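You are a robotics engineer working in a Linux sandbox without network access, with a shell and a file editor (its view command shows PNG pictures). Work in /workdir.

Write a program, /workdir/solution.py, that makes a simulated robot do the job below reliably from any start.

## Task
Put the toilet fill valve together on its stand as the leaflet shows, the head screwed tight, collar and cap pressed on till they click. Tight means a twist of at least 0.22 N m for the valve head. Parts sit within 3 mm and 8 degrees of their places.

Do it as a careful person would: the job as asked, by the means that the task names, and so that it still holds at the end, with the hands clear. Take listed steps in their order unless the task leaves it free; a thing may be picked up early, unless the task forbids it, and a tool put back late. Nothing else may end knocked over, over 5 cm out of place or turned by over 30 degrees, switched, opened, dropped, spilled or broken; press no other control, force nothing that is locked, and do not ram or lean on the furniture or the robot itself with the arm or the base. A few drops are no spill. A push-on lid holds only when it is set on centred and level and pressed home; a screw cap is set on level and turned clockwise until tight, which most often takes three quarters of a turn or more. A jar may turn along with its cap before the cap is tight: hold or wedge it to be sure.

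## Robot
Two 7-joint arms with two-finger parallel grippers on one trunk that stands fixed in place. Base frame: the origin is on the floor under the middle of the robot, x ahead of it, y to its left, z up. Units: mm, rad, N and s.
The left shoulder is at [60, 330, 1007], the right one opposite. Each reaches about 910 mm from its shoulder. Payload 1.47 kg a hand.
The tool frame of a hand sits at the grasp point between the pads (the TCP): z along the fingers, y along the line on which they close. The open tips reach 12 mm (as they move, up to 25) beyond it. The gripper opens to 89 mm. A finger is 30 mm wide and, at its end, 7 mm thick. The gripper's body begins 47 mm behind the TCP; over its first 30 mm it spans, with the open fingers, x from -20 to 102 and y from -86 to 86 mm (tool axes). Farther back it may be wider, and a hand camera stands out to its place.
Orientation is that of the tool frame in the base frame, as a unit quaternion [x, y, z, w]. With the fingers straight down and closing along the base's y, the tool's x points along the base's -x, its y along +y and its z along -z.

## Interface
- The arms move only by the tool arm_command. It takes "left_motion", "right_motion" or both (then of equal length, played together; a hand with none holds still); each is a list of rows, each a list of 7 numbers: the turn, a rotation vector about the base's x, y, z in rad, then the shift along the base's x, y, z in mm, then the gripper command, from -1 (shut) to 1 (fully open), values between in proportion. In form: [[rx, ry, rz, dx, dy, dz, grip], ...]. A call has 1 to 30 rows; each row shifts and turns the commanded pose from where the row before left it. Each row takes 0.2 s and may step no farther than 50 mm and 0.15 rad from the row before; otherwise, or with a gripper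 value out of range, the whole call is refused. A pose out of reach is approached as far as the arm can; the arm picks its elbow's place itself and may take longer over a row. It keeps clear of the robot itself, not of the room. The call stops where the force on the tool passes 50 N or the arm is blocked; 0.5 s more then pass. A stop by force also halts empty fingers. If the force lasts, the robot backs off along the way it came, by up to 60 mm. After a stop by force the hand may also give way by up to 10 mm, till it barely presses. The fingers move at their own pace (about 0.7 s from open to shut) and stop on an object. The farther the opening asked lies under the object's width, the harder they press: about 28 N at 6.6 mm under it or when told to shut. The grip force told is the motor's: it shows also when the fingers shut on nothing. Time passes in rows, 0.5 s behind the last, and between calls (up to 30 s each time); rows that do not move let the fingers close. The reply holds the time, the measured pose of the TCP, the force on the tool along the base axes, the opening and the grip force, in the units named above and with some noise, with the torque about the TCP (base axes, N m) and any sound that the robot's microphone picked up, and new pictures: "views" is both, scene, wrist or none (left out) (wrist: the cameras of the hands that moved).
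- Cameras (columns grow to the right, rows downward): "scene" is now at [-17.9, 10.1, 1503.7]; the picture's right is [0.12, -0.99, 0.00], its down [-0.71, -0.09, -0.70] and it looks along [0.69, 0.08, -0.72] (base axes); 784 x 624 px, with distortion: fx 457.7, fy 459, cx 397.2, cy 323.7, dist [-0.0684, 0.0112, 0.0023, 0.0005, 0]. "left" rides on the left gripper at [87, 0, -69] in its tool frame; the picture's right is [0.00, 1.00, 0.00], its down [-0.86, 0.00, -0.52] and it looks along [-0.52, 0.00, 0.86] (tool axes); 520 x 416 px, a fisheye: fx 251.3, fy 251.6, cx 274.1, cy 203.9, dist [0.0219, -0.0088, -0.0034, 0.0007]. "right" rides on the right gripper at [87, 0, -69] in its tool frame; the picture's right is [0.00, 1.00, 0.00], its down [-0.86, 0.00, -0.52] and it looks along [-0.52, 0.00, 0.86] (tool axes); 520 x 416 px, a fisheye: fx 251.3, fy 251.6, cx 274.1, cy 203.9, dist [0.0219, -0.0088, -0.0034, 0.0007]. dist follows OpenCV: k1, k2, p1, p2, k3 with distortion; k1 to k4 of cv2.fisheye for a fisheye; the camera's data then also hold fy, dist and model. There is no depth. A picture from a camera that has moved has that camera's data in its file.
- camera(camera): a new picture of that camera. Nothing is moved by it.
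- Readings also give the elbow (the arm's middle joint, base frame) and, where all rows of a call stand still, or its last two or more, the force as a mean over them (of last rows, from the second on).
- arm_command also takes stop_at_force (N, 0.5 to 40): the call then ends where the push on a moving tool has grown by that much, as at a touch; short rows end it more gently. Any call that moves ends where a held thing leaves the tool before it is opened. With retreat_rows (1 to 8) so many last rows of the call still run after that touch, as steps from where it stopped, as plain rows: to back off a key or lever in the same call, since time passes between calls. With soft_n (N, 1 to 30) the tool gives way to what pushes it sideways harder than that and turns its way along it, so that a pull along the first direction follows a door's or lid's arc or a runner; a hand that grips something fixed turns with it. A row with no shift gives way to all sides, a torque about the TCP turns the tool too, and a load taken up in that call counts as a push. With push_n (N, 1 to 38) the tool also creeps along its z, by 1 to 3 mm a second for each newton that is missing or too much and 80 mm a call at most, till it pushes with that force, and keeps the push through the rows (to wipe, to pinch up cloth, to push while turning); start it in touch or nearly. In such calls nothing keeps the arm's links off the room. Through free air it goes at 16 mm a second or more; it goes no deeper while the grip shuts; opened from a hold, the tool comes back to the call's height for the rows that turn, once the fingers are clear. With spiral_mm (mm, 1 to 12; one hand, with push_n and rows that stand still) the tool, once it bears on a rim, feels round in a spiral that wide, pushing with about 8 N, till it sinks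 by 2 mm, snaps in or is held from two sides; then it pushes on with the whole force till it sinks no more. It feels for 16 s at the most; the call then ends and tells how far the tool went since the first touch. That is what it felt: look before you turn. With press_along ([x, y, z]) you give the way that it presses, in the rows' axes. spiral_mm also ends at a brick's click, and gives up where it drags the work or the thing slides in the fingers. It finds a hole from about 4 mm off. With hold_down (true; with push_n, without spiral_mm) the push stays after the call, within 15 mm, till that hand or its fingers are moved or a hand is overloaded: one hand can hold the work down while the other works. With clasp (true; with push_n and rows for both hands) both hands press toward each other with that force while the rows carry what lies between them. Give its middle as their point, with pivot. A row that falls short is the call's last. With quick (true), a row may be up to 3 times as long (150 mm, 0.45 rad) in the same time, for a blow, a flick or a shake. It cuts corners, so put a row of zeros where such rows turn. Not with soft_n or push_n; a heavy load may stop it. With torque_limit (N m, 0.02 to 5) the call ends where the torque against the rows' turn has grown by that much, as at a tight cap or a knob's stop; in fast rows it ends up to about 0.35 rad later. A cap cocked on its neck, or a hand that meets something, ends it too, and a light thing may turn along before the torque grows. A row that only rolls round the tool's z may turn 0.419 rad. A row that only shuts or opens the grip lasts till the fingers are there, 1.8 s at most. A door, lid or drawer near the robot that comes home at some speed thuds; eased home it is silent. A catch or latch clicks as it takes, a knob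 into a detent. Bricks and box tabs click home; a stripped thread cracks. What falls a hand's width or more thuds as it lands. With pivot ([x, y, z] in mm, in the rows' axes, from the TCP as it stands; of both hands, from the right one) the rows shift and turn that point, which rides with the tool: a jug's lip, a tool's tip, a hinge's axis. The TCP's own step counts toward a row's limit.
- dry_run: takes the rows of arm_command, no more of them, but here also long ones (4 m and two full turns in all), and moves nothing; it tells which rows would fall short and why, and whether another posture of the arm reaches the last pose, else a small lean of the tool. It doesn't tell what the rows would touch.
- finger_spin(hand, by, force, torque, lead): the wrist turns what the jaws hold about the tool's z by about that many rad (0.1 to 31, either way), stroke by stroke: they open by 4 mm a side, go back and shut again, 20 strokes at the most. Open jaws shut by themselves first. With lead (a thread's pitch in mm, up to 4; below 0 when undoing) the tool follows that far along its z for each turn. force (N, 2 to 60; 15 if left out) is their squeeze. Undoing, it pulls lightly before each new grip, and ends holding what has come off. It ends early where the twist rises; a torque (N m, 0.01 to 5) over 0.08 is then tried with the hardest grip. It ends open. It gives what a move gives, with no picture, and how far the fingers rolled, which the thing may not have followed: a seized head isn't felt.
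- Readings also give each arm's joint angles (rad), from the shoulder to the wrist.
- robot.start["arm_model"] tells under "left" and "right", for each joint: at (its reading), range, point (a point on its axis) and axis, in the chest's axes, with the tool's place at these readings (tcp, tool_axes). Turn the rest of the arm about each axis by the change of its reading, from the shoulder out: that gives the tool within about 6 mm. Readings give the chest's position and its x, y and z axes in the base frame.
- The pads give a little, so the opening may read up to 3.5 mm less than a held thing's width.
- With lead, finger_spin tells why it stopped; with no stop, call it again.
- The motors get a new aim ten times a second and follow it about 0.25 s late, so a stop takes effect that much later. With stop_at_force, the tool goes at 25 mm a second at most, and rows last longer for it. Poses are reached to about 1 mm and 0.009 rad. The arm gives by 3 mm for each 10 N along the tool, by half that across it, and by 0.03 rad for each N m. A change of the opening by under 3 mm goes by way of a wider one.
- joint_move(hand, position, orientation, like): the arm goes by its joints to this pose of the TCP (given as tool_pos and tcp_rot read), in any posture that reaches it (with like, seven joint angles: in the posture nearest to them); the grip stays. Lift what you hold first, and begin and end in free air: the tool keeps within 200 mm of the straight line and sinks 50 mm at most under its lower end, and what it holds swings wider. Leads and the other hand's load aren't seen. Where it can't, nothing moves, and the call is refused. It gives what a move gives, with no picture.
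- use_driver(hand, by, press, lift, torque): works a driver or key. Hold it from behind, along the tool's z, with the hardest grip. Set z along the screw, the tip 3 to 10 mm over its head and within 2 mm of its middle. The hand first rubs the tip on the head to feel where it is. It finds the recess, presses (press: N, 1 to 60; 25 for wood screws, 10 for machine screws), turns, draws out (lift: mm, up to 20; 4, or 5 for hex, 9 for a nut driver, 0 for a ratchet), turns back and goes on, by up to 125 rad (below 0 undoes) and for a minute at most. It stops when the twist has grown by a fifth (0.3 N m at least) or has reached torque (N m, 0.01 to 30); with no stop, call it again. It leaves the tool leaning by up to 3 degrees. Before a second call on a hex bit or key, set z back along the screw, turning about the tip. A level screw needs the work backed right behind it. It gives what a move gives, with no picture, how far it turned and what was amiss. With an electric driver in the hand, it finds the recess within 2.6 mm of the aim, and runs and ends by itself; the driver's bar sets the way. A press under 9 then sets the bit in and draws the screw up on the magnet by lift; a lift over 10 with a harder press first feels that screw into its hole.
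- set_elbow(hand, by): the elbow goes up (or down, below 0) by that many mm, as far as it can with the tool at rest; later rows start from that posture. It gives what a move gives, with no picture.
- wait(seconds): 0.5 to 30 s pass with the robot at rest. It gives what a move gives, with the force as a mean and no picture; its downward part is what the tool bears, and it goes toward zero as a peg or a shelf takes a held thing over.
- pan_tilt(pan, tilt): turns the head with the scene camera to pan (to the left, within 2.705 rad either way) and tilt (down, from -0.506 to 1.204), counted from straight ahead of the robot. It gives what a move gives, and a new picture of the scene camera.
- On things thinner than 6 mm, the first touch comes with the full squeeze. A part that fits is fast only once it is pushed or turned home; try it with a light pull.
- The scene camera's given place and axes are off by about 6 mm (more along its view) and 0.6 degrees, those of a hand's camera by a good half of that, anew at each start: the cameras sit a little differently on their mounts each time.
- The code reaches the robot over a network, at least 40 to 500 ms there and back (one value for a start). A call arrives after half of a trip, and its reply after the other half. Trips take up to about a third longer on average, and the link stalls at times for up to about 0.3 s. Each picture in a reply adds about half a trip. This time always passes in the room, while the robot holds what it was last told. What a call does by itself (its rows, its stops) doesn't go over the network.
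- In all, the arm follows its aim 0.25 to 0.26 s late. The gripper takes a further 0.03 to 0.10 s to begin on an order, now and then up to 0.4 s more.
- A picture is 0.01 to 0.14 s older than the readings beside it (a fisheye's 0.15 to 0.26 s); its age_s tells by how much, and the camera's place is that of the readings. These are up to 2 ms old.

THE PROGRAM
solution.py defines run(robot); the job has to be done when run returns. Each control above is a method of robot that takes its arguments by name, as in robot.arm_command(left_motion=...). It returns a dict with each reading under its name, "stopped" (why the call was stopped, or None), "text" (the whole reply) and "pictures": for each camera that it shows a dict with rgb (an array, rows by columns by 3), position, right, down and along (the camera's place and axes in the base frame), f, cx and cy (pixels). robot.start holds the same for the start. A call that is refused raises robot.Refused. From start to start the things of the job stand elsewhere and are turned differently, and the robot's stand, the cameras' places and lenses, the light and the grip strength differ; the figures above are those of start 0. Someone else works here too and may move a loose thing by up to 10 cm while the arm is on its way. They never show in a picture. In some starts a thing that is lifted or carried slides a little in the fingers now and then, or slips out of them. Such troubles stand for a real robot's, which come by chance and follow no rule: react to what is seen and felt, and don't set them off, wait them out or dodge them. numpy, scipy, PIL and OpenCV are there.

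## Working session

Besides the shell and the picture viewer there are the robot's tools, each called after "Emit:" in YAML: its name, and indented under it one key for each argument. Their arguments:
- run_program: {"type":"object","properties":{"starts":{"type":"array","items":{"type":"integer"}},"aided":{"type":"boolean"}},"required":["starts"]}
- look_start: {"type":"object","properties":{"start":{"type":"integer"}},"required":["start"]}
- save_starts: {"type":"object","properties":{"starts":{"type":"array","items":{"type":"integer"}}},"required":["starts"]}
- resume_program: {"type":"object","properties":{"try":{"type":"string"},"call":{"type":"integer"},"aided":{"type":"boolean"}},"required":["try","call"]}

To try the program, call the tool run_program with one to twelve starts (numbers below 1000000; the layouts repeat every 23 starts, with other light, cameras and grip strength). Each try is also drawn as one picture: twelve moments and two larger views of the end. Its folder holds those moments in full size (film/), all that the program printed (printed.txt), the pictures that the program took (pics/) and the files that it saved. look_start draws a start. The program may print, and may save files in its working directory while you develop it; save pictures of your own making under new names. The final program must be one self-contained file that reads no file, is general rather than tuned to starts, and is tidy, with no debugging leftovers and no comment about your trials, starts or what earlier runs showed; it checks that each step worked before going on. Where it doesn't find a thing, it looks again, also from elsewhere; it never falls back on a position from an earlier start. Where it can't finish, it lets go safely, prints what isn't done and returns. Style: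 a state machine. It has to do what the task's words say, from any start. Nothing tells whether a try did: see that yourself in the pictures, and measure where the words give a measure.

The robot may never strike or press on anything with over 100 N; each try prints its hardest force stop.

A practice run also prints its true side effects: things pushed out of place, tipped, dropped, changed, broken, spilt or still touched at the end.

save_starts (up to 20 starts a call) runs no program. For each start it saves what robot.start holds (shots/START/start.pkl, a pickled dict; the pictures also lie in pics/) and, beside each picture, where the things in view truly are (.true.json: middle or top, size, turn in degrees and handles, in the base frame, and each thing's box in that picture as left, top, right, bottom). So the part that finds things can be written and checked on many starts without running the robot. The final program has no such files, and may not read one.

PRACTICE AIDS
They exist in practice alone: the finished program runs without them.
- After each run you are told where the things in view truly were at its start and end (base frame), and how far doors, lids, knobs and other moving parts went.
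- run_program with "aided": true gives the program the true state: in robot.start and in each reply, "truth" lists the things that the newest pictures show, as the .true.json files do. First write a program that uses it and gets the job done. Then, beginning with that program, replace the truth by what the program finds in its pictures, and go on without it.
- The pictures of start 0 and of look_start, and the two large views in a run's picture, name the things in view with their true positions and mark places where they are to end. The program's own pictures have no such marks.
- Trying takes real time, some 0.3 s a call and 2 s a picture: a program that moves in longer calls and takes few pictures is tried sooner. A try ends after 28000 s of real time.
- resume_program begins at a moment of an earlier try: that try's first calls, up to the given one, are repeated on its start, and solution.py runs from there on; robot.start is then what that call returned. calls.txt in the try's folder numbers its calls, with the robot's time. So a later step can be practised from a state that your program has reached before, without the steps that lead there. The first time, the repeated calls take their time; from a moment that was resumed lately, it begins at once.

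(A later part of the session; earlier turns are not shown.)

View /workdir/runs/037_start57/film.png

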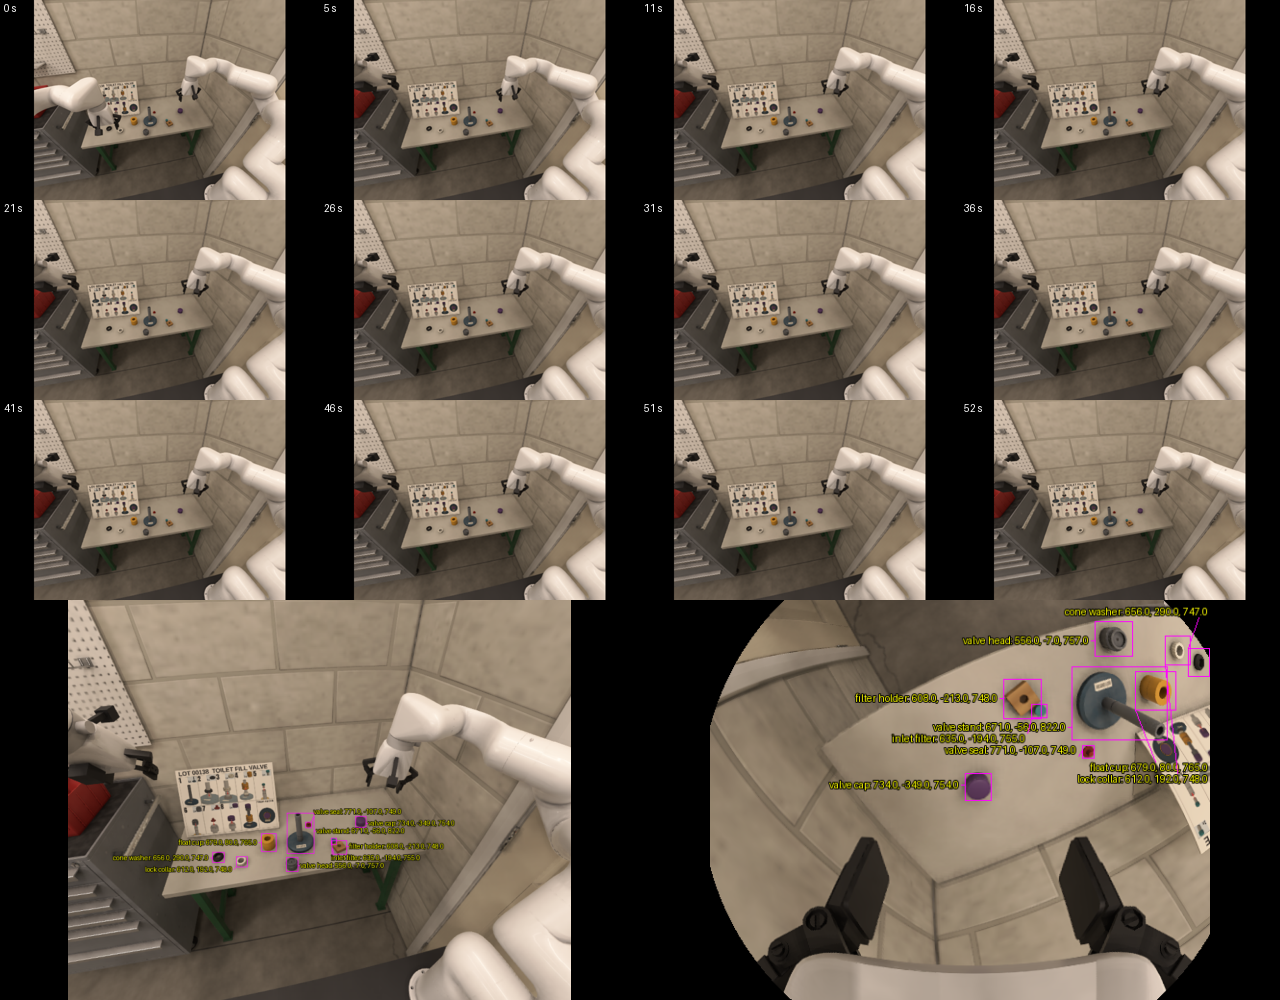

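```bash
cd /workdir; ls; wc -l src/*.py; cat src/a_base.py src/b_arm.py
```

```text
__pycache__
brief.sh
build.sh
calls.sh
caltest.py
cam.py
crops.py
dev.py
devrun.py
drill.py
ed.py
exp_drop.py
exp_tilt.py
fake.py
falldata.py
fallstat.py
falltest.py
hs.py
last.sh
layouts.py
lib.py
likes.py
m.png
m2.png
mont.py
mount015.pkl
pics
plantest.py
pose1.py
rect.py
righttest.py
runs
shapeba.py
shots
sightstat.py
solution.py
src
src_v1
src_v2
src_v3
src_v4
src_v5
start0
stub.py
t.py
upset2.py
uptest.py
valve.py
views.py
why.py
   51 src/a_base.py
  171 src/b_arm.py
  247 src/c_view.py
  170 src/d_things.py
  272 src/e_world.py
  380 src/f_plan.py
  496 src/g_job.py
 1787 total
"""Assembles a toilet fill valve on its stand with two arms and their cameras.

Lengths are in mm, angles in rad, forces in N; places are in the robot's base frame.
"""
from dataclasses import dataclass, field, replace
from itertools import islice, product

import cv2
import numpy as np
from scipy.optimize import least_squares
from scipy.spatial import ConvexHull
from scipy.spatial.transform import Rotation

UP = np.array([0.0, 0.0, 1.0])


# ---------------------------------------------------------------- geometry

def unit(v):
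    return v / np.maximum(np.linalg.norm(v, axis=-1, keepdims=True), 1e-12)


def turn(rotvec):
    return Rotation.from_rotvec(rotvec).as_matrix()


def rotvec(matrix):
    return Rotation.from_matrix(matrix).as_rotvec()


def heading(azimuth):
    return np.array([np.cos(azimuth), np.sin(azimuth), 0.0])


def bearing(origin, target):
    return float(np.arctan2(target[1] - origin[1], target[0] - origin[0]))


def apart(a, b):
    """Distance seen from above."""
    return np.linalg.norm(np.asarray(a)[..., :2] - np.asarray(b)[..., :2], axis=-1)


def at_height(place, z):
    return np.array([place[0], place[1], z], float)


def attitude(azimuth, tilt):
    """Tool axes: fingers down, then raised by tilt toward azimuth, camera outward."""
    return turn(UP * azimuth) @ turn([0, -tilt, 0]) @ np.diag([1.0, -1.0, -1.0])


# ---------------------------------------------------------------- arms

class Trouble(Exception):
    """A step did not work; the job is taken up again from what can be seen."""


class Chain:
    """Kinematics of one arm, for many postures at once."""

    def __init__(self, start, side):
        model = start["arm_model"][side]
        chest, frame = np.array(start["chest position"]), np.array(start["chest axes"])
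        self.zero = np.array(model["at"])
        self.low, self.high = np.array(model["range"]).T
        self.points = np.array(model["point"]) @ frame + chest
        self.axes = unit(np.array(model["axis"]) @ frame)
        self.tcp = np.array(model["tcp"]) @ frame + chest
        self.tool = (np.array(model["tool_axes"]) @ frame).T
        self.shoulder = self.points[0]

    def forward(self, q):
        """Tool places, tool axes, and a point and the axis of each joint."""
        rot, shift = np.tile(np.eye(3), (len(q), 1, 1)), np.zeros((len(q), 3))
        points, axes = [], []
        for point, axis, angle in zip(self.points, self.axes, (q - self.zero).T):
            points.append(rot @ point + shift)
            axes.append(rot @ axis)
            step = turn(np.outer(angle, axis))
            shift = shift + np.einsum("nij,nj->ni", rot, point - step @ point)
            rot = rot @ step
        return rot @ self.tcp + shift, rot @ self.tool, np.stack(points, 1), np.stack(axes, 1)

    def inverse(self, places, rots):
        """Elbow-up postures for tool poses, and which of them are within easy reach."""
        places, rots = np.reshape(places, (-1, 3)), np.reshape(rots, (-1, 3, 3))
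        out = places - 200 * rots[:, :, 2] - self.shoulder
        q = np.tile([0, 0.3, 0, 1.7, 0, 0, 0], (len(places), 1))
        q[:, 0] = np.arctan2(out[:, 1], out[:, 0]) * self.axes[0, 2]
        roll = self.forward(q)[1].transpose(0, 2, 1) @ rots
        q[:, 6] = np.arctan2(roll[:, 1, 0] - roll[:, 0, 1], roll[:, 0, 0] + roll[:, 1, 1]) * (self.axes[6] @ self.tool[:, 2])
        for step in range(60):
            tcp, tool, points, axes = self.forward(q)
            error = np.c_[(places - tcp) / 300, rotvec(rots @ tool.transpose(0, 2, 1))]
            jac = np.concatenate([np.cross(axes, tcp[:, None] - points) / 300, axes], 2)
            jac[:, 2] = 0
            damping = np.eye(6) * (0.1 if step < 8 else 5e-4)
            gram = jac.transpose(0, 2, 1) @ jac + damping
            move = (jac @ np.linalg.solve(gram, error[..., None]))[..., 0]
            move *= np.minimum(1, 0.25 / (np.abs(move).max(1, keepdims=True) + 1e-9))
            q = np.clip(q + move, self.low, self.high)
        easy = (np.linalg.norm(error, axis=1) < 3e-3) & (q[:, 3] > 0.62) & (q[:, 3] < 3.08) & (np.abs(q[:, 4]) < 1.9)
        return q, easy


class Arm:
    """One arm: its readings, the pose that it was last told, and its moves."""

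    def __init__(self, robot, side):
        self.robot, self.side = robot, side
        self.chain = Chain(robot.start, side)
        self.shoulder = self.chain.shoulder
        self.grip = 1.0
        self.heard = ""
        self.mount, self.calibrated, self.calibrations = np.zeros(6), False, 0
        self.load = None        # what it holds, as a Body in the tool's frame
        self.span = 0.0         # how wide that is
        self.take(robot.start)
        self.settle()
        self.idle, self.parked = self.joints, False     # its posture while the other arm works

    def take(self, reply):
        self.reply = reply
        self.place = np.array(reply[self.side + "_tool_pos"])
        self.rot = Rotation.from_quat(reply[self.side + "_tcp_rot"]).as_matrix()
        self.joints = np.array(reply[self.side + "_joint angles"])
        self.width = reply[self.side + "_grip_width"]
        self.force = np.array(reply.get(self.side + "_mean force", reply[self.side + "_force"]))
        self.torque = np.array(reply[self.side + "_wrist_torque"])
        self.heard += "".join(line for line in reply["text"].split("\n") if line.startswith("heard"))

    def settle(self):
        self.aim, self.aim_rot = self.place.copy(), self.rot.copy()

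    def play(self, rows, **options):
        """Plays rows of turn and shift; tells why they were stopped, if they were."""
        for first in range(0, len(rows), 30):
            motion = [[float(v) for v in row] + [self.grip] for row in rows[first:first + 30]]
            self.take(self.robot.arm_command(**{self.side + "_motion": motion}, **options))
            pivot = self.aim_rot.T @ options.get("pivot", np.zeros(3))
            point = self.aim + self.aim_rot @ pivot
            for row in motion:
                point, self.aim_rot = point + row[3:6], turn(row[:3]) @ self.aim_rot
            self.aim = point - self.aim_rot @ pivot
            if stopped := self.reply["stopped"] or self.fallen_short():
                self.settle()
                return stopped
        return None

    def fallen_short(self):
        off = np.linalg.norm(self.aim - self.place) > 10 + 1.2 * np.linalg.norm(self.force)
        return "out of reach" if off or np.linalg.norm(rotvec(self.aim_rot @ self.rot.T)) > 0.15 else None

    def slide(self, place, rot=None, step=30.0, **options):
        """Straight move of the tool."""
        shift = place - self.aim
        spin = np.zeros(3) if rot is None else rotvec(rot @ self.aim_rot.T)
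        count = int(max(1, np.ceil(np.linalg.norm(shift) / step), np.ceil(np.linalg.norm(spin) / 0.13)))
        return self.play([np.r_[spin, shift] / count] * count, **options)

    def feel(self, place, step, force):
        """Straight move that ends at a touch; a stop that does not come again at the same place was none."""
        last = np.inf
        while stopped := self.slide(place, step=step, stop_at_force=force):
            if "force" not in stopped or np.linalg.norm(self.place - last) < 2.5:
                return stopped
            last = self.place
        return None

    def swing(self, place, rot):
        """Move by the joints into the elbow-up posture for a pose."""
        q, _ = self.chain.inverse(place, rot)
        self.take(self.robot.joint_move(hand=self.side, position=place.tolist(), like=q[0].tolist(),
                                        orientation=Rotation.from_matrix(rot).as_quat().tolist()))
        self.aim, self.aim_rot = place.copy(), rot.copy()
        if stopped := self.reply["stopped"] or self.fallen_short():
            self.settle()
        return stopped

    def trim(self, place, within):
        """Small moves until the measured place is the wanted one."""
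        for _ in range(3):
            if np.linalg.norm((place - self.place) / within) < 1:
                return
            self.slide(self.aim + 0.7 * (place - self.place))

    def relax(self):
        """Takes the load off the tool."""
        self.slide(self.place)

    def bear_down(self, force):
        """Small moves until the tool pushes down with a force, and with little to the side."""
        for _ in range(6):
            self.rest()
            excess = self.force - UP * force
            if abs(excess[2]) < 1 + force / 15 and np.hypot(*excess[:2]) < 2.5 + force / 10:
                return
            self.slide(self.aim + np.clip(excess * [0.35, 0.35, 0.9], -8, 8))

    def twist(self, angle, step, **options):
        """Turns the tool about the upright through the TCP, clockwise from above."""
        count = int(np.ceil(abs(angle) / step))
        return self.play([np.r_[-UP * angle / count, 0, 0, 0]] * count, **options)

    def rest(self):
        self.take(self.robot.wait(seconds=0.5))

    def open_to(self, width):
        self.grip = float(np.clip(width / 44.5 - 1, -1, 1))
        self.play([np.zeros(6)])

    def look(self):
        self.rest()
        return View(self.robot.camera(camera=self.side)["pictures"][self.side], self.mount, self)

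    def carry(self, body):
        self.load = body.within(self.place, self.rot)

    def carried(self):
        return Body(self.load.shape, self.place + self.rot @ self.load.foot, self.rot @ self.load.rot)
```

```bash
cd /workdir; cat src/g_job.py
```

```text
# ---------------------------------------------------------------- the job

PATIENCE = 70       # steps that one part may take
KNOCKS = 6          # unexpected touches that one part may cost
SEARCHES = (((1, 0), 0.8), ((0.5, -0.25), 0.55), ((0.8, 0.25), 1.0), ((1, 0), 0.6), ((0.6, 0.1), 0.9))     # lookouts of each search
TWIST = 0.3         # N m that the valve head has to withstand: a margin over what counts as tight


def require(condition, trouble):
    if not condition:
        raise Trouble(trouble)


class Job:
    """The state machine: each state does one step, checks it, and returns the state that follows."""

    def __init__(self, robot):
        self.robot = robot
        self.arms = [Arm(robot, side) for side in ("left", "right")]
        self.world = World(robot.start["head pan, tilt"][0])
        self.planner = Planner(self.world, self.arms)
        self.arm = self.arms[0]         # the arm at work
        self.todo = list(PARTS)
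        self.take = self.give = None    # the holds that take the part up and put it down
        self.spot = None                # where it is put down on its way, if it can't go straight to the stand
        self.trying = None              # the hold and the place at which the hand is about to take it
        self.sweep = 0.0                # half of a stroke that turns the head
        self.felt = None                # the height at which the part was let go on the stand
        self.steps = self.searches = self.knocks = 0    # since the last part was done

    @property
    def part(self):
        return self.todo[0]

    def step(self, state):
        self.steps += 1
        if self.steps > PATIENCE or self.knocks > KNOCKS or state == self.finish:
            return self.finish()
        try:
            return state()
        except (Trouble, self.robot.Refused) as trouble:
            print(f"Setback: {trouble}.")
            return self.recover

    # ------------------------------------------------------------ moves

    def free_move(self, stopped):
        self.knocks += any(cause in (stopped or "") for cause in ("force", "blocked"))
        require(not stopped, f"the {self.arm.side} arm was stopped: {stopped}")

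    def travel(self, arm, place, rot):
        """Up and in, across by the joints, and carefully out and down to a pose."""
        start, end = self.planner.way(arm, place, rot)
        self.arm, arm.parked = arm, False
        for corner in (at_height(arm.aim, start[2]), start):
            if np.linalg.norm(corner - arm.aim) > 1:
                self.free_move(arm.slide(corner, step=15))
        try:
            self.free_move(arm.swing(end, rot))
        except self.robot.Refused:
            arm.slide(at_height(arm.aim, max(end[2], arm.aim[2], self.world.table + HIGH)), step=15)
            require(arm.aim[2] > end[2] - 10, f"no way for the {arm.side} arm")
            end = at_height(end, arm.aim[2])
            self.free_move(arm.slide(end, rot, step=20))
        if end[2] < place[2] - 1:
            self.free_move(arm.slide(at_height(end, place[2]), step=20))
        for corner in (at_height(place, arm.aim[2]), place):
            if np.linalg.norm(corner - arm.aim) > 1:
                self.free_move(arm.feel(corner, 5, 6))

    def park(self, arm):
        if not arm.parked:
            self.travel(arm, *self.planner.parking(arm))
            arm.idle, arm.parked = arm.joints, True

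    def go(self, arm, place, rot):
        self.park(self.planner.other(arm))
        self.travel(arm, place, rot)

    def unplaced(self):
        return [kind for kind in THINGS if kind not in self.world.stack]

    # ------------------------------------------------------------ finding things

    def begin(self):
        self.world.observe(View(self.robot.start["pictures"]["scene"]), THINGS, rough=True)
        for arm in self.arms:
            self.free_move(arm.swing(*self.planner.parking(arm)))
            arm.idle, arm.parked = arm.joints, True
        return self.search

    def search(self):
        """Looks over the table with the head's camera, then with each hand's from two places."""
        if self.searches == len(SEARCHES):
            return self.finish
        shares, tilt = SEARCHES[self.searches]
        if self.searches:
            self.world.upset.setdefault(self.part, self.world.middle())
        self.searches += 1
        for arm in self.arms:
            self.park(arm)
        self.world.observe(View(self.robot.camera(camera="scene")["pictures"]["scene"]), self.unplaced(), rough=True)
        for arm in self.arms:
            arm.open_to(89)
            for share in shares:
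                self.go(arm, *self.planner.lookout(arm, share, tilt))
                self.world.observe(arm.look(), self.unplaced())
            if self.needs_calibration(arm):
                self.calibrate_hand(arm)
        require(self.world.where(STAND) is not None, "the stand is not to be seen")
        return self.review if self.world.where(self.part) is None else self.choose

    def needs_calibration(self, arm):
        wanted = not arm.calibrated and arm.calibrations < 4 and self.world.where(STAND) is not None
        return wanted and len(self.planner.stand_views(arm)) >= 3

    def calibrate_hand(self, arm):
        """Finds how a hand's camera sits on its mount, and the table's height, from views of the stand."""
        views, foot = [], self.world.where(STAND)
        arm.calibrations += 1
        for pose in self.planner.stand_views(arm):
            self.go(arm, *pose)
            views.append(arm.look())
            self.world.observe(views[-1], [STAND])
            if self.world.where(STAND) is None or apart(self.world.where(STAND), foot) > 25:
                return
        table_known = any(each.calibrated for each in self.arms)
        mount, foot, misfit = calibrate(views, foot, self.world.stack_bodies, 1 if table_known else 20)
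        if misfit < 0.7:
            arm.mount, arm.calibrated, self.world.table = mount, True, foot[2]
            self.world.note(STAND, foot)

    # ------------------------------------------------------------ taking a part up

    def plan(self):
        upright = leaning(self.world.body(self.part)) < 0.5
        way = upright and self.planner.delivery(self.part) or self.planner.righting(self.part)
        if way is None:
            self.world.doubt(self.part)
            raise Trouble(f"the {self.part.name} is out of reach")
        self.take, self.give, self.spot = way

    def choose(self):
        if self.world.where(self.part) is None or self.world.where(STAND) is None:
            return self.search
        for arm in self.arms:
            if self.needs_calibration(arm):
                self.calibrate_hand(arm)
                return self.choose
        self.plan()
        return self.approach

    def approach(self):
        """Goes over the part and looks whether it and its neighbours are still where they were."""
        before, arm = self.take, self.take.arm
        self.trying = before, self.world.where(self.part)
        over = at_height(before.tcp(self.world.where(self.part)), self.world.table + before.top)
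        self.go(arm, over, before.rot)
        arm.open_to(89)
        if self.part not in self.world.observe(arm.look(), self.unplaced()):
            return self.rethink
        if self.world.where(self.part) is None or self.world.where(STAND) is None:
            return self.search
        self.plan()
        same = self.take.arm is arm and np.linalg.norm(rotvec(self.take.rot @ before.rot.T)) < 0.14
        if same and apart(over, self.take.tcp(self.world.where(self.part))) < 25:
            return self.grasp
        return self.approach

    def grasp(self):
        """Looks at the part once more from close by, takes hold of it and lifts it."""
        part, arm, world = self.part, self.arm, self.world
        place, axis = world.where(part), world.body(part).rot[:, 2]
        self.free_move(arm.slide(at_height(self.take.tcp(place), arm.aim[2]), self.take.rot))
        arm.open_to(self.take.width + PLAY)
        self.free_move(arm.feel(self.take.tcp(place) + UP * PEEK, 5, 5))
        if part not in world.observe(arm.look(), [part]):
            return self.rethink
        body = world.body(part)
        if apart(place, world.where(part)) > 8 or axis @ body.rot[:, 2] < 0.95:
            return self.choose
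        self.take.azimuth += np.cross(axis, body.rot[:, 2])[2]
        self.close_on(self.take, body)
        world.note(part, None)
        self.free_move(arm.slide(arm.aim + UP * 50, step=10))
        self.check_grip()
        self.trying = None
        return self.offer if self.spot is None else self.set_down

    def rethink(self):
        """Doubts the place and the hold from which the part did not show."""
        self.world.doubt(self.part)
        self.give_up_hold()
        return self.choose

    def give_up_hold(self):
        if self.trying:
            self.planner.failed.append(self.trying)
        self.trying = None

    def close_on(self, hold, body):
        """Lowers the open fingers round the part and shuts them."""
        arm, waist = self.arm, body.world(UP * self.part.waist)
        place = hold.tcp(at_height(waist, body.lowest()))
        self.world.disturb(self.part, waist)
        self.free_move(arm.slide(at_height(place, arm.aim[2]), hold.rot))
        if arm.feel(place + UP, 4, 4):
            require(arm.place[2] < place[2] + 3, f"a finger met something beside the {self.part.name}")
            place = at_height(place, arm.place[2] + 1)
        arm.trim(place, (1.5, 1.5, 0.9))
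        arm.open_to(0)
        arm.span = arm.width
        require(arm.width > 4 and (leaning(body) > 0.5 or hold.width != self.part.width or abs(arm.width - hold.width) < 4),
                f"the fingers have not shut on the {self.part.name} as they should")
        across = arm.rot[:, 1]
        arm.carry(replace(body, foot=body.foot - across * ((waist - arm.place) @ across)))

    def check_grip(self):
        require(abs(self.arm.width - self.arm.span) < 4, f"the {self.part.name} is not in the fingers as it should be")

    def let_go(self):
        """Takes the load off the hand and opens the fingers."""
        arm = self.arm
        arm.relax()
        arm.open_to(max(arm.span, arm.width) + PLAY)
        arm.load = None

    def put_aside(self):
        """Chooses a free spot for a part that is held badly."""
        arm = self.arm
        tilts = sorted(LEAVING_TILTS, key=lambda tilt: leaning(arm.load.within(0, attitude(0, tilt).T)))
        way = next((way for tilt in tilts
                    for way in self.planner.leavings(self.part, arm, arm.width, arm.load, tilt, self.world.upset[self.part])), None)
        require(way, f"no free spot for the {self.part.name}")
        (self.give, self.spot), arm.span = way, arm.width
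        return self.set_down

    def set_down(self):
        """Puts the part on a free spot of the table, to be taken up anew."""
        arm, part, world = self.arm, self.part, self.world
        self.go(arm, self.give.tcp(self.spot) + UP * 60, self.give.rot)
        self.check_grip()
        world.observe(arm.look(), [kind for kind in self.unplaced() if kind is not part], [arm.carried()])
        if self.planner.room_at(part, self.spot) < 12:
            return self.put_aside
        ground = max(arm.place[2] - arm.carried().lowest() - 6, reach_below(arm.width, arm.rot) + 1.5)
        place = arm.aim + UP * (world.table + ground - arm.place[2])
        if not arm.feel(place + UP * 18, 5, 4):
            arm.slide(place, step=2, stop_at_force=4)
        self.check_grip()
        world.expect(part, arm.carried())
        self.let_go()
        self.free_move(arm.slide(arm.aim + UP * 70, step=10))
        world.observe(arm.look(), [part])
        return self.choose

    # ------------------------------------------------------------ putting it on the stand

    def offer(self):
        """Brings the part before the stand and measures both in one picture, till two pictures agree."""
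        arm, world = self.arm, self.world
        self.go(arm, *self.planner.viewpoint(self.give, self.part, (0, 0.5, -0.5, 1, -1)))
        for _ in range(3):
            view, stand = arm.look(), world.where(STAND)
            self.check_grip()
            body, support = fit_held(view, arm.carried(), arm.rot[:, 1])
            require(support > 0.3, f"the {self.part.name} has moved in the fingers")
            foot, support = locate(view, world.stack_bodies(stand), [body], 8)
            if support < 0.45:
                return self.follow_stand(view, body)
            world.note(STAND, foot)
            if apart(foot, stand) < 1.2:
                break
        arm.carry(body)
        return self.insert

    def follow_stand(self, view, held):
        require(STAND in self.world.observe(view, [STAND], [held]), "the stand is not where it was")
        give = self.planner.fittings(self.part).get((self.arm, self.give.tilt))
        require(give, "the stand has been moved out of reach")
        self.give = give
        return self.offer

    def tcp_for(self, height, rot):
        """The place of the tool that has the held part on the stand's axis, its foot at a height."""
        return self.world.where(STAND) + UP * height - rot @ self.arm.load.foot

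    def foot_height(self):
        return self.arm.carried().foot[2] - self.world.table

    def insert(self):
        """Feels the part onto the stack."""
        arm, part = self.arm, self.part
        self.free_move(arm.slide(at_height(self.tcp_for(0, self.give.rot), arm.aim[2]), self.give.rot, step=15))
        over = self.tcp_for(part.entry + 3.5, arm.rot)
        self.free_move(arm.slide(arm.aim + over - arm.place, step=5, stop_at_force=5))
        arm.trim(over, (0.6, 0.6, 1.5))
        arm.slide(arm.aim - UP * 9, step=1.5, stop_at_force=4)
        self.check_grip()
        if self.foot_height() > part.entry - 3:
            self.feel_round()
        return self.lower

    def feel_round(self):
        """Slides the part lightly over the rim in a spiral till it sinks in."""
        arm = self.arm
        middle, rim = arm.aim - UP * 4, max(self.part.entry, self.foot_height() - 0.5)
        spiral = [middle + heading(angle) * 0.19 * angle for angle in np.sqrt(np.arange(1, 61) * 9.5)]
        for first in range(0, len(spiral), 4):
            arm.play([np.r_[0, 0, 0, shift] for shift in np.diff([arm.aim, *spiral[first:first + 4]], axis=0)])
            self.check_grip()
            if self.foot_height() < rim - 3:
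                arm.slide(at_height(arm.place, arm.aim[2]))
                return
        raise Trouble(f"the {self.part.name} does not go on")

    def lower(self):
        """Lowers the part till it rests."""
        arm, part = self.arm, self.part
        if self.foot_height() > part.rest + 15:
            arm.slide(arm.aim - UP * (self.foot_height() - part.rest - 6), step=5, stop_at_force=8)
        arm.slide(arm.aim - UP * (self.foot_height() - part.rest + 7), step=1.5, stop_at_force=4)
        self.check_grip()
        return self.press if part.fixing == "click" else self.release

    def press(self):
        """Presses the held part home till it clicks."""
        arm = self.arm
        for force in (8, 15, 21, 28):
            if not self.clicked():
                arm.bear_down(force)
        return self.release

    def clicked(self):
        return any(sound in arm.heard for arm in self.arms for sound in ("snap", "click"))

    def release(self):
        arm = self.arm
        self.felt = self.foot_height()
        self.let_go()
        viewpoint, _ = self.planner.viewpoint(self.give, self.part)
        self.free_move(arm.slide(at_height(arm.aim, viewpoint[2] + 10), step=10))
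        self.free_move(arm.slide(viewpoint))
        return self.inspect

    def inspect(self):
        """Looks whether the part sits where it belongs."""
        part, world = self.part, self.world
        world.stack.pop(part, None)
        view, height = self.arm.look(), None
        if self.felt is not None and abs(self.felt - part.rest) < 2.5:
            height = world.height_on_stand(view, part, part.rest - 1, part.rest + 1)
        if height is None:
            height = world.height_on_stand(view, part, part.seat, part.entry + 3)
        if height is None:
            world.observe(view, self.unplaced())
            return self.choose
        world.stack[part] = height
        world.note(part, None)
        if height > part.rest + 2.5 or (part.fixing == "click" and not self.clicked()):
            return self.regrip
        return self.grip_head if part.fixing == "screw" else self.next_part

    def next_part(self):
        part = self.todo.pop(0)
        self.world.stack[part], self.planner.failed = part.seat, []
        self.steps = self.searches = self.knocks = 0
        for arm in self.arms:
            arm.heard = ""
        return self.choose if self.todo else self.finish

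    # ------------------------------------------------------------ screwing the head on

    def grip_head(self):
        """Brings the open fingers over the head, turned as far back as they go."""
        hold, self.sweep = self.planner.stroke()
        self.give = replace(hold, azimuth=hold.azimuth + self.sweep)
        foot = self.world.where(STAND) + UP * self.world.stack[HEAD]
        self.go(hold.arm, hold.tcp(foot) + UP * LIFT, hold.rot)
        self.arm.open_to(HEAD.width + PLAY)
        self.free_move(self.arm.slide(self.arm.aim, self.give.rot))
        return self.screw

    def screw(self):
        """One clockwise stroke, bearing down so that the stand does not turn along."""
        arm, world = self.arm, self.world
        height = world.height_on_stand(arm.look(), HEAD, max(HEAD.seat, world.stack[HEAD] - 3), world.stack[HEAD] + 1.5)
        require(height is not None, "the valve head is not where it was")
        world.stack[HEAD] = height
        self.close_on(self.give, Body(HEAD.shape, world.where(STAND) + UP * height))
        arm.slide(arm.aim - UP * 7, step=4)
        stiff = arm.twist(2 * self.sweep, 0.101, torque_limit=0.18)
        if stiff and height > HEAD.seat + 3:
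            arm.slide(arm.aim, self.give.rot)
            raise Trouble("the valve head jams")
        tight = stiff and self.tighten()
        self.let_go()
        self.free_move(arm.slide(arm.aim + UP * LIFT, step=15))
        if tight:
            return self.next_part
        self.free_move(arm.slide(arm.aim, self.give.rot))
        return self.screw

    def tighten(self):
        """Twists on slowly, with a push that neither the stand nor the fingers slip at; tells whether it held."""
        arm = self.arm
        for push in (9, 12, 6):
            arm.bear_down(push)
            arm.rest()
            if arm.twist(0.1, 0.01, torque_limit=TWIST - min(arm.torque[2], 0)):
                arm.bear_down(push)
                arm.twist(0.08, 0.005, torque_limit=1.4 * TWIST)
                return True
        return False

    # ------------------------------------------------------------ setbacks

    def threaded(self):
        """Whether the held part is on the stand rather than above or beside it."""
        stand = self.world.where(STAND)
        return stand is not None and apart(self.arm.carried().foot, stand) < 12 and self.foot_height() < self.part.entry - 3

    def recover(self):
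        """Frees the hand, keeping hold of a part that would fall."""
        self.give_up_hold()
        if not self.withdraw():
            return self.put_aside
        return self.review if self.world.where(self.part) is None else self.choose

    def withdraw(self):
        """Lifts the hand, opened first unless it holds a loose part; tells whether it is empty."""
        arm = self.arm
        arm.rest()
        arm.settle()
        if arm.load is not None and arm.width > 4 and not self.threaded():
            arm.slide(arm.aim + UP * 20, step=10)
            return False
        if arm.grip == -1:
            self.world.disturb(self.part, arm.place)
            self.let_go()
        if arm.aim[2] < self.world.table + HIGH - 40:
            arm.slide(at_height(arm.aim, self.world.table + HIGH - 30), step=10)
        return True

    def review(self):
        """Goes to look at the stand."""
        if self.world.where(STAND) is None:
            return self.search
        self.give, self.felt = self.planner.fitting(self.part), None
        self.go(self.give.arm, *self.planner.viewpoint(self.give, self.part))
        self.arm.open_to(89)
        self.world.observe(self.arm.look(), [STAND])
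        return self.search if self.world.where(STAND) is None else self.inspect

    def regrip(self):
        """Takes hold again of a part that is on the stand but not home."""
        part, world = self.part, self.world
        height = part.rest if world.stack[part] < part.rest + 4 else world.stack[part]
        foot, self.give = world.where(STAND) + UP * height, self.planner.fitting(part)
        self.go(self.give.arm, at_height(self.give.tcp(foot), world.table + self.give.top), self.give.rot)
        self.arm.open_to(part.width + PLAY)
        self.close_on(self.give, Body(part.shape, foot))
        del world.stack[part]
        if self.threaded():
            return self.lower
        self.free_move(self.arm.slide(self.arm.aim + UP * 20, step=5))
        return self.offer

    # ------------------------------------------------------------ the end

    def finish(self):
        """Puts down what is still held, takes the hands away and tells how far the job got."""
        for _ in range(2):
            if self.arm.grip == -1:
                self.attempt(lambda: self.withdraw() or self.put_aside()())
        for arm in self.arms:
            self.attempt(self.park, arm)
        if self.todo:
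            print("Not done: " + ", ".join(part.name for part in self.todo) + ".")
        else:
            print("The fill valve is put together.")

    def attempt(self, action, *arguments):
        try:
            action(*arguments)
        except (Trouble, self.robot.Refused) as trouble:
            print(f"Setback: {trouble}.")


def run(robot):
    job = Job(robot)
    state = job.begin
    while state:
        state = job.step(state)
```

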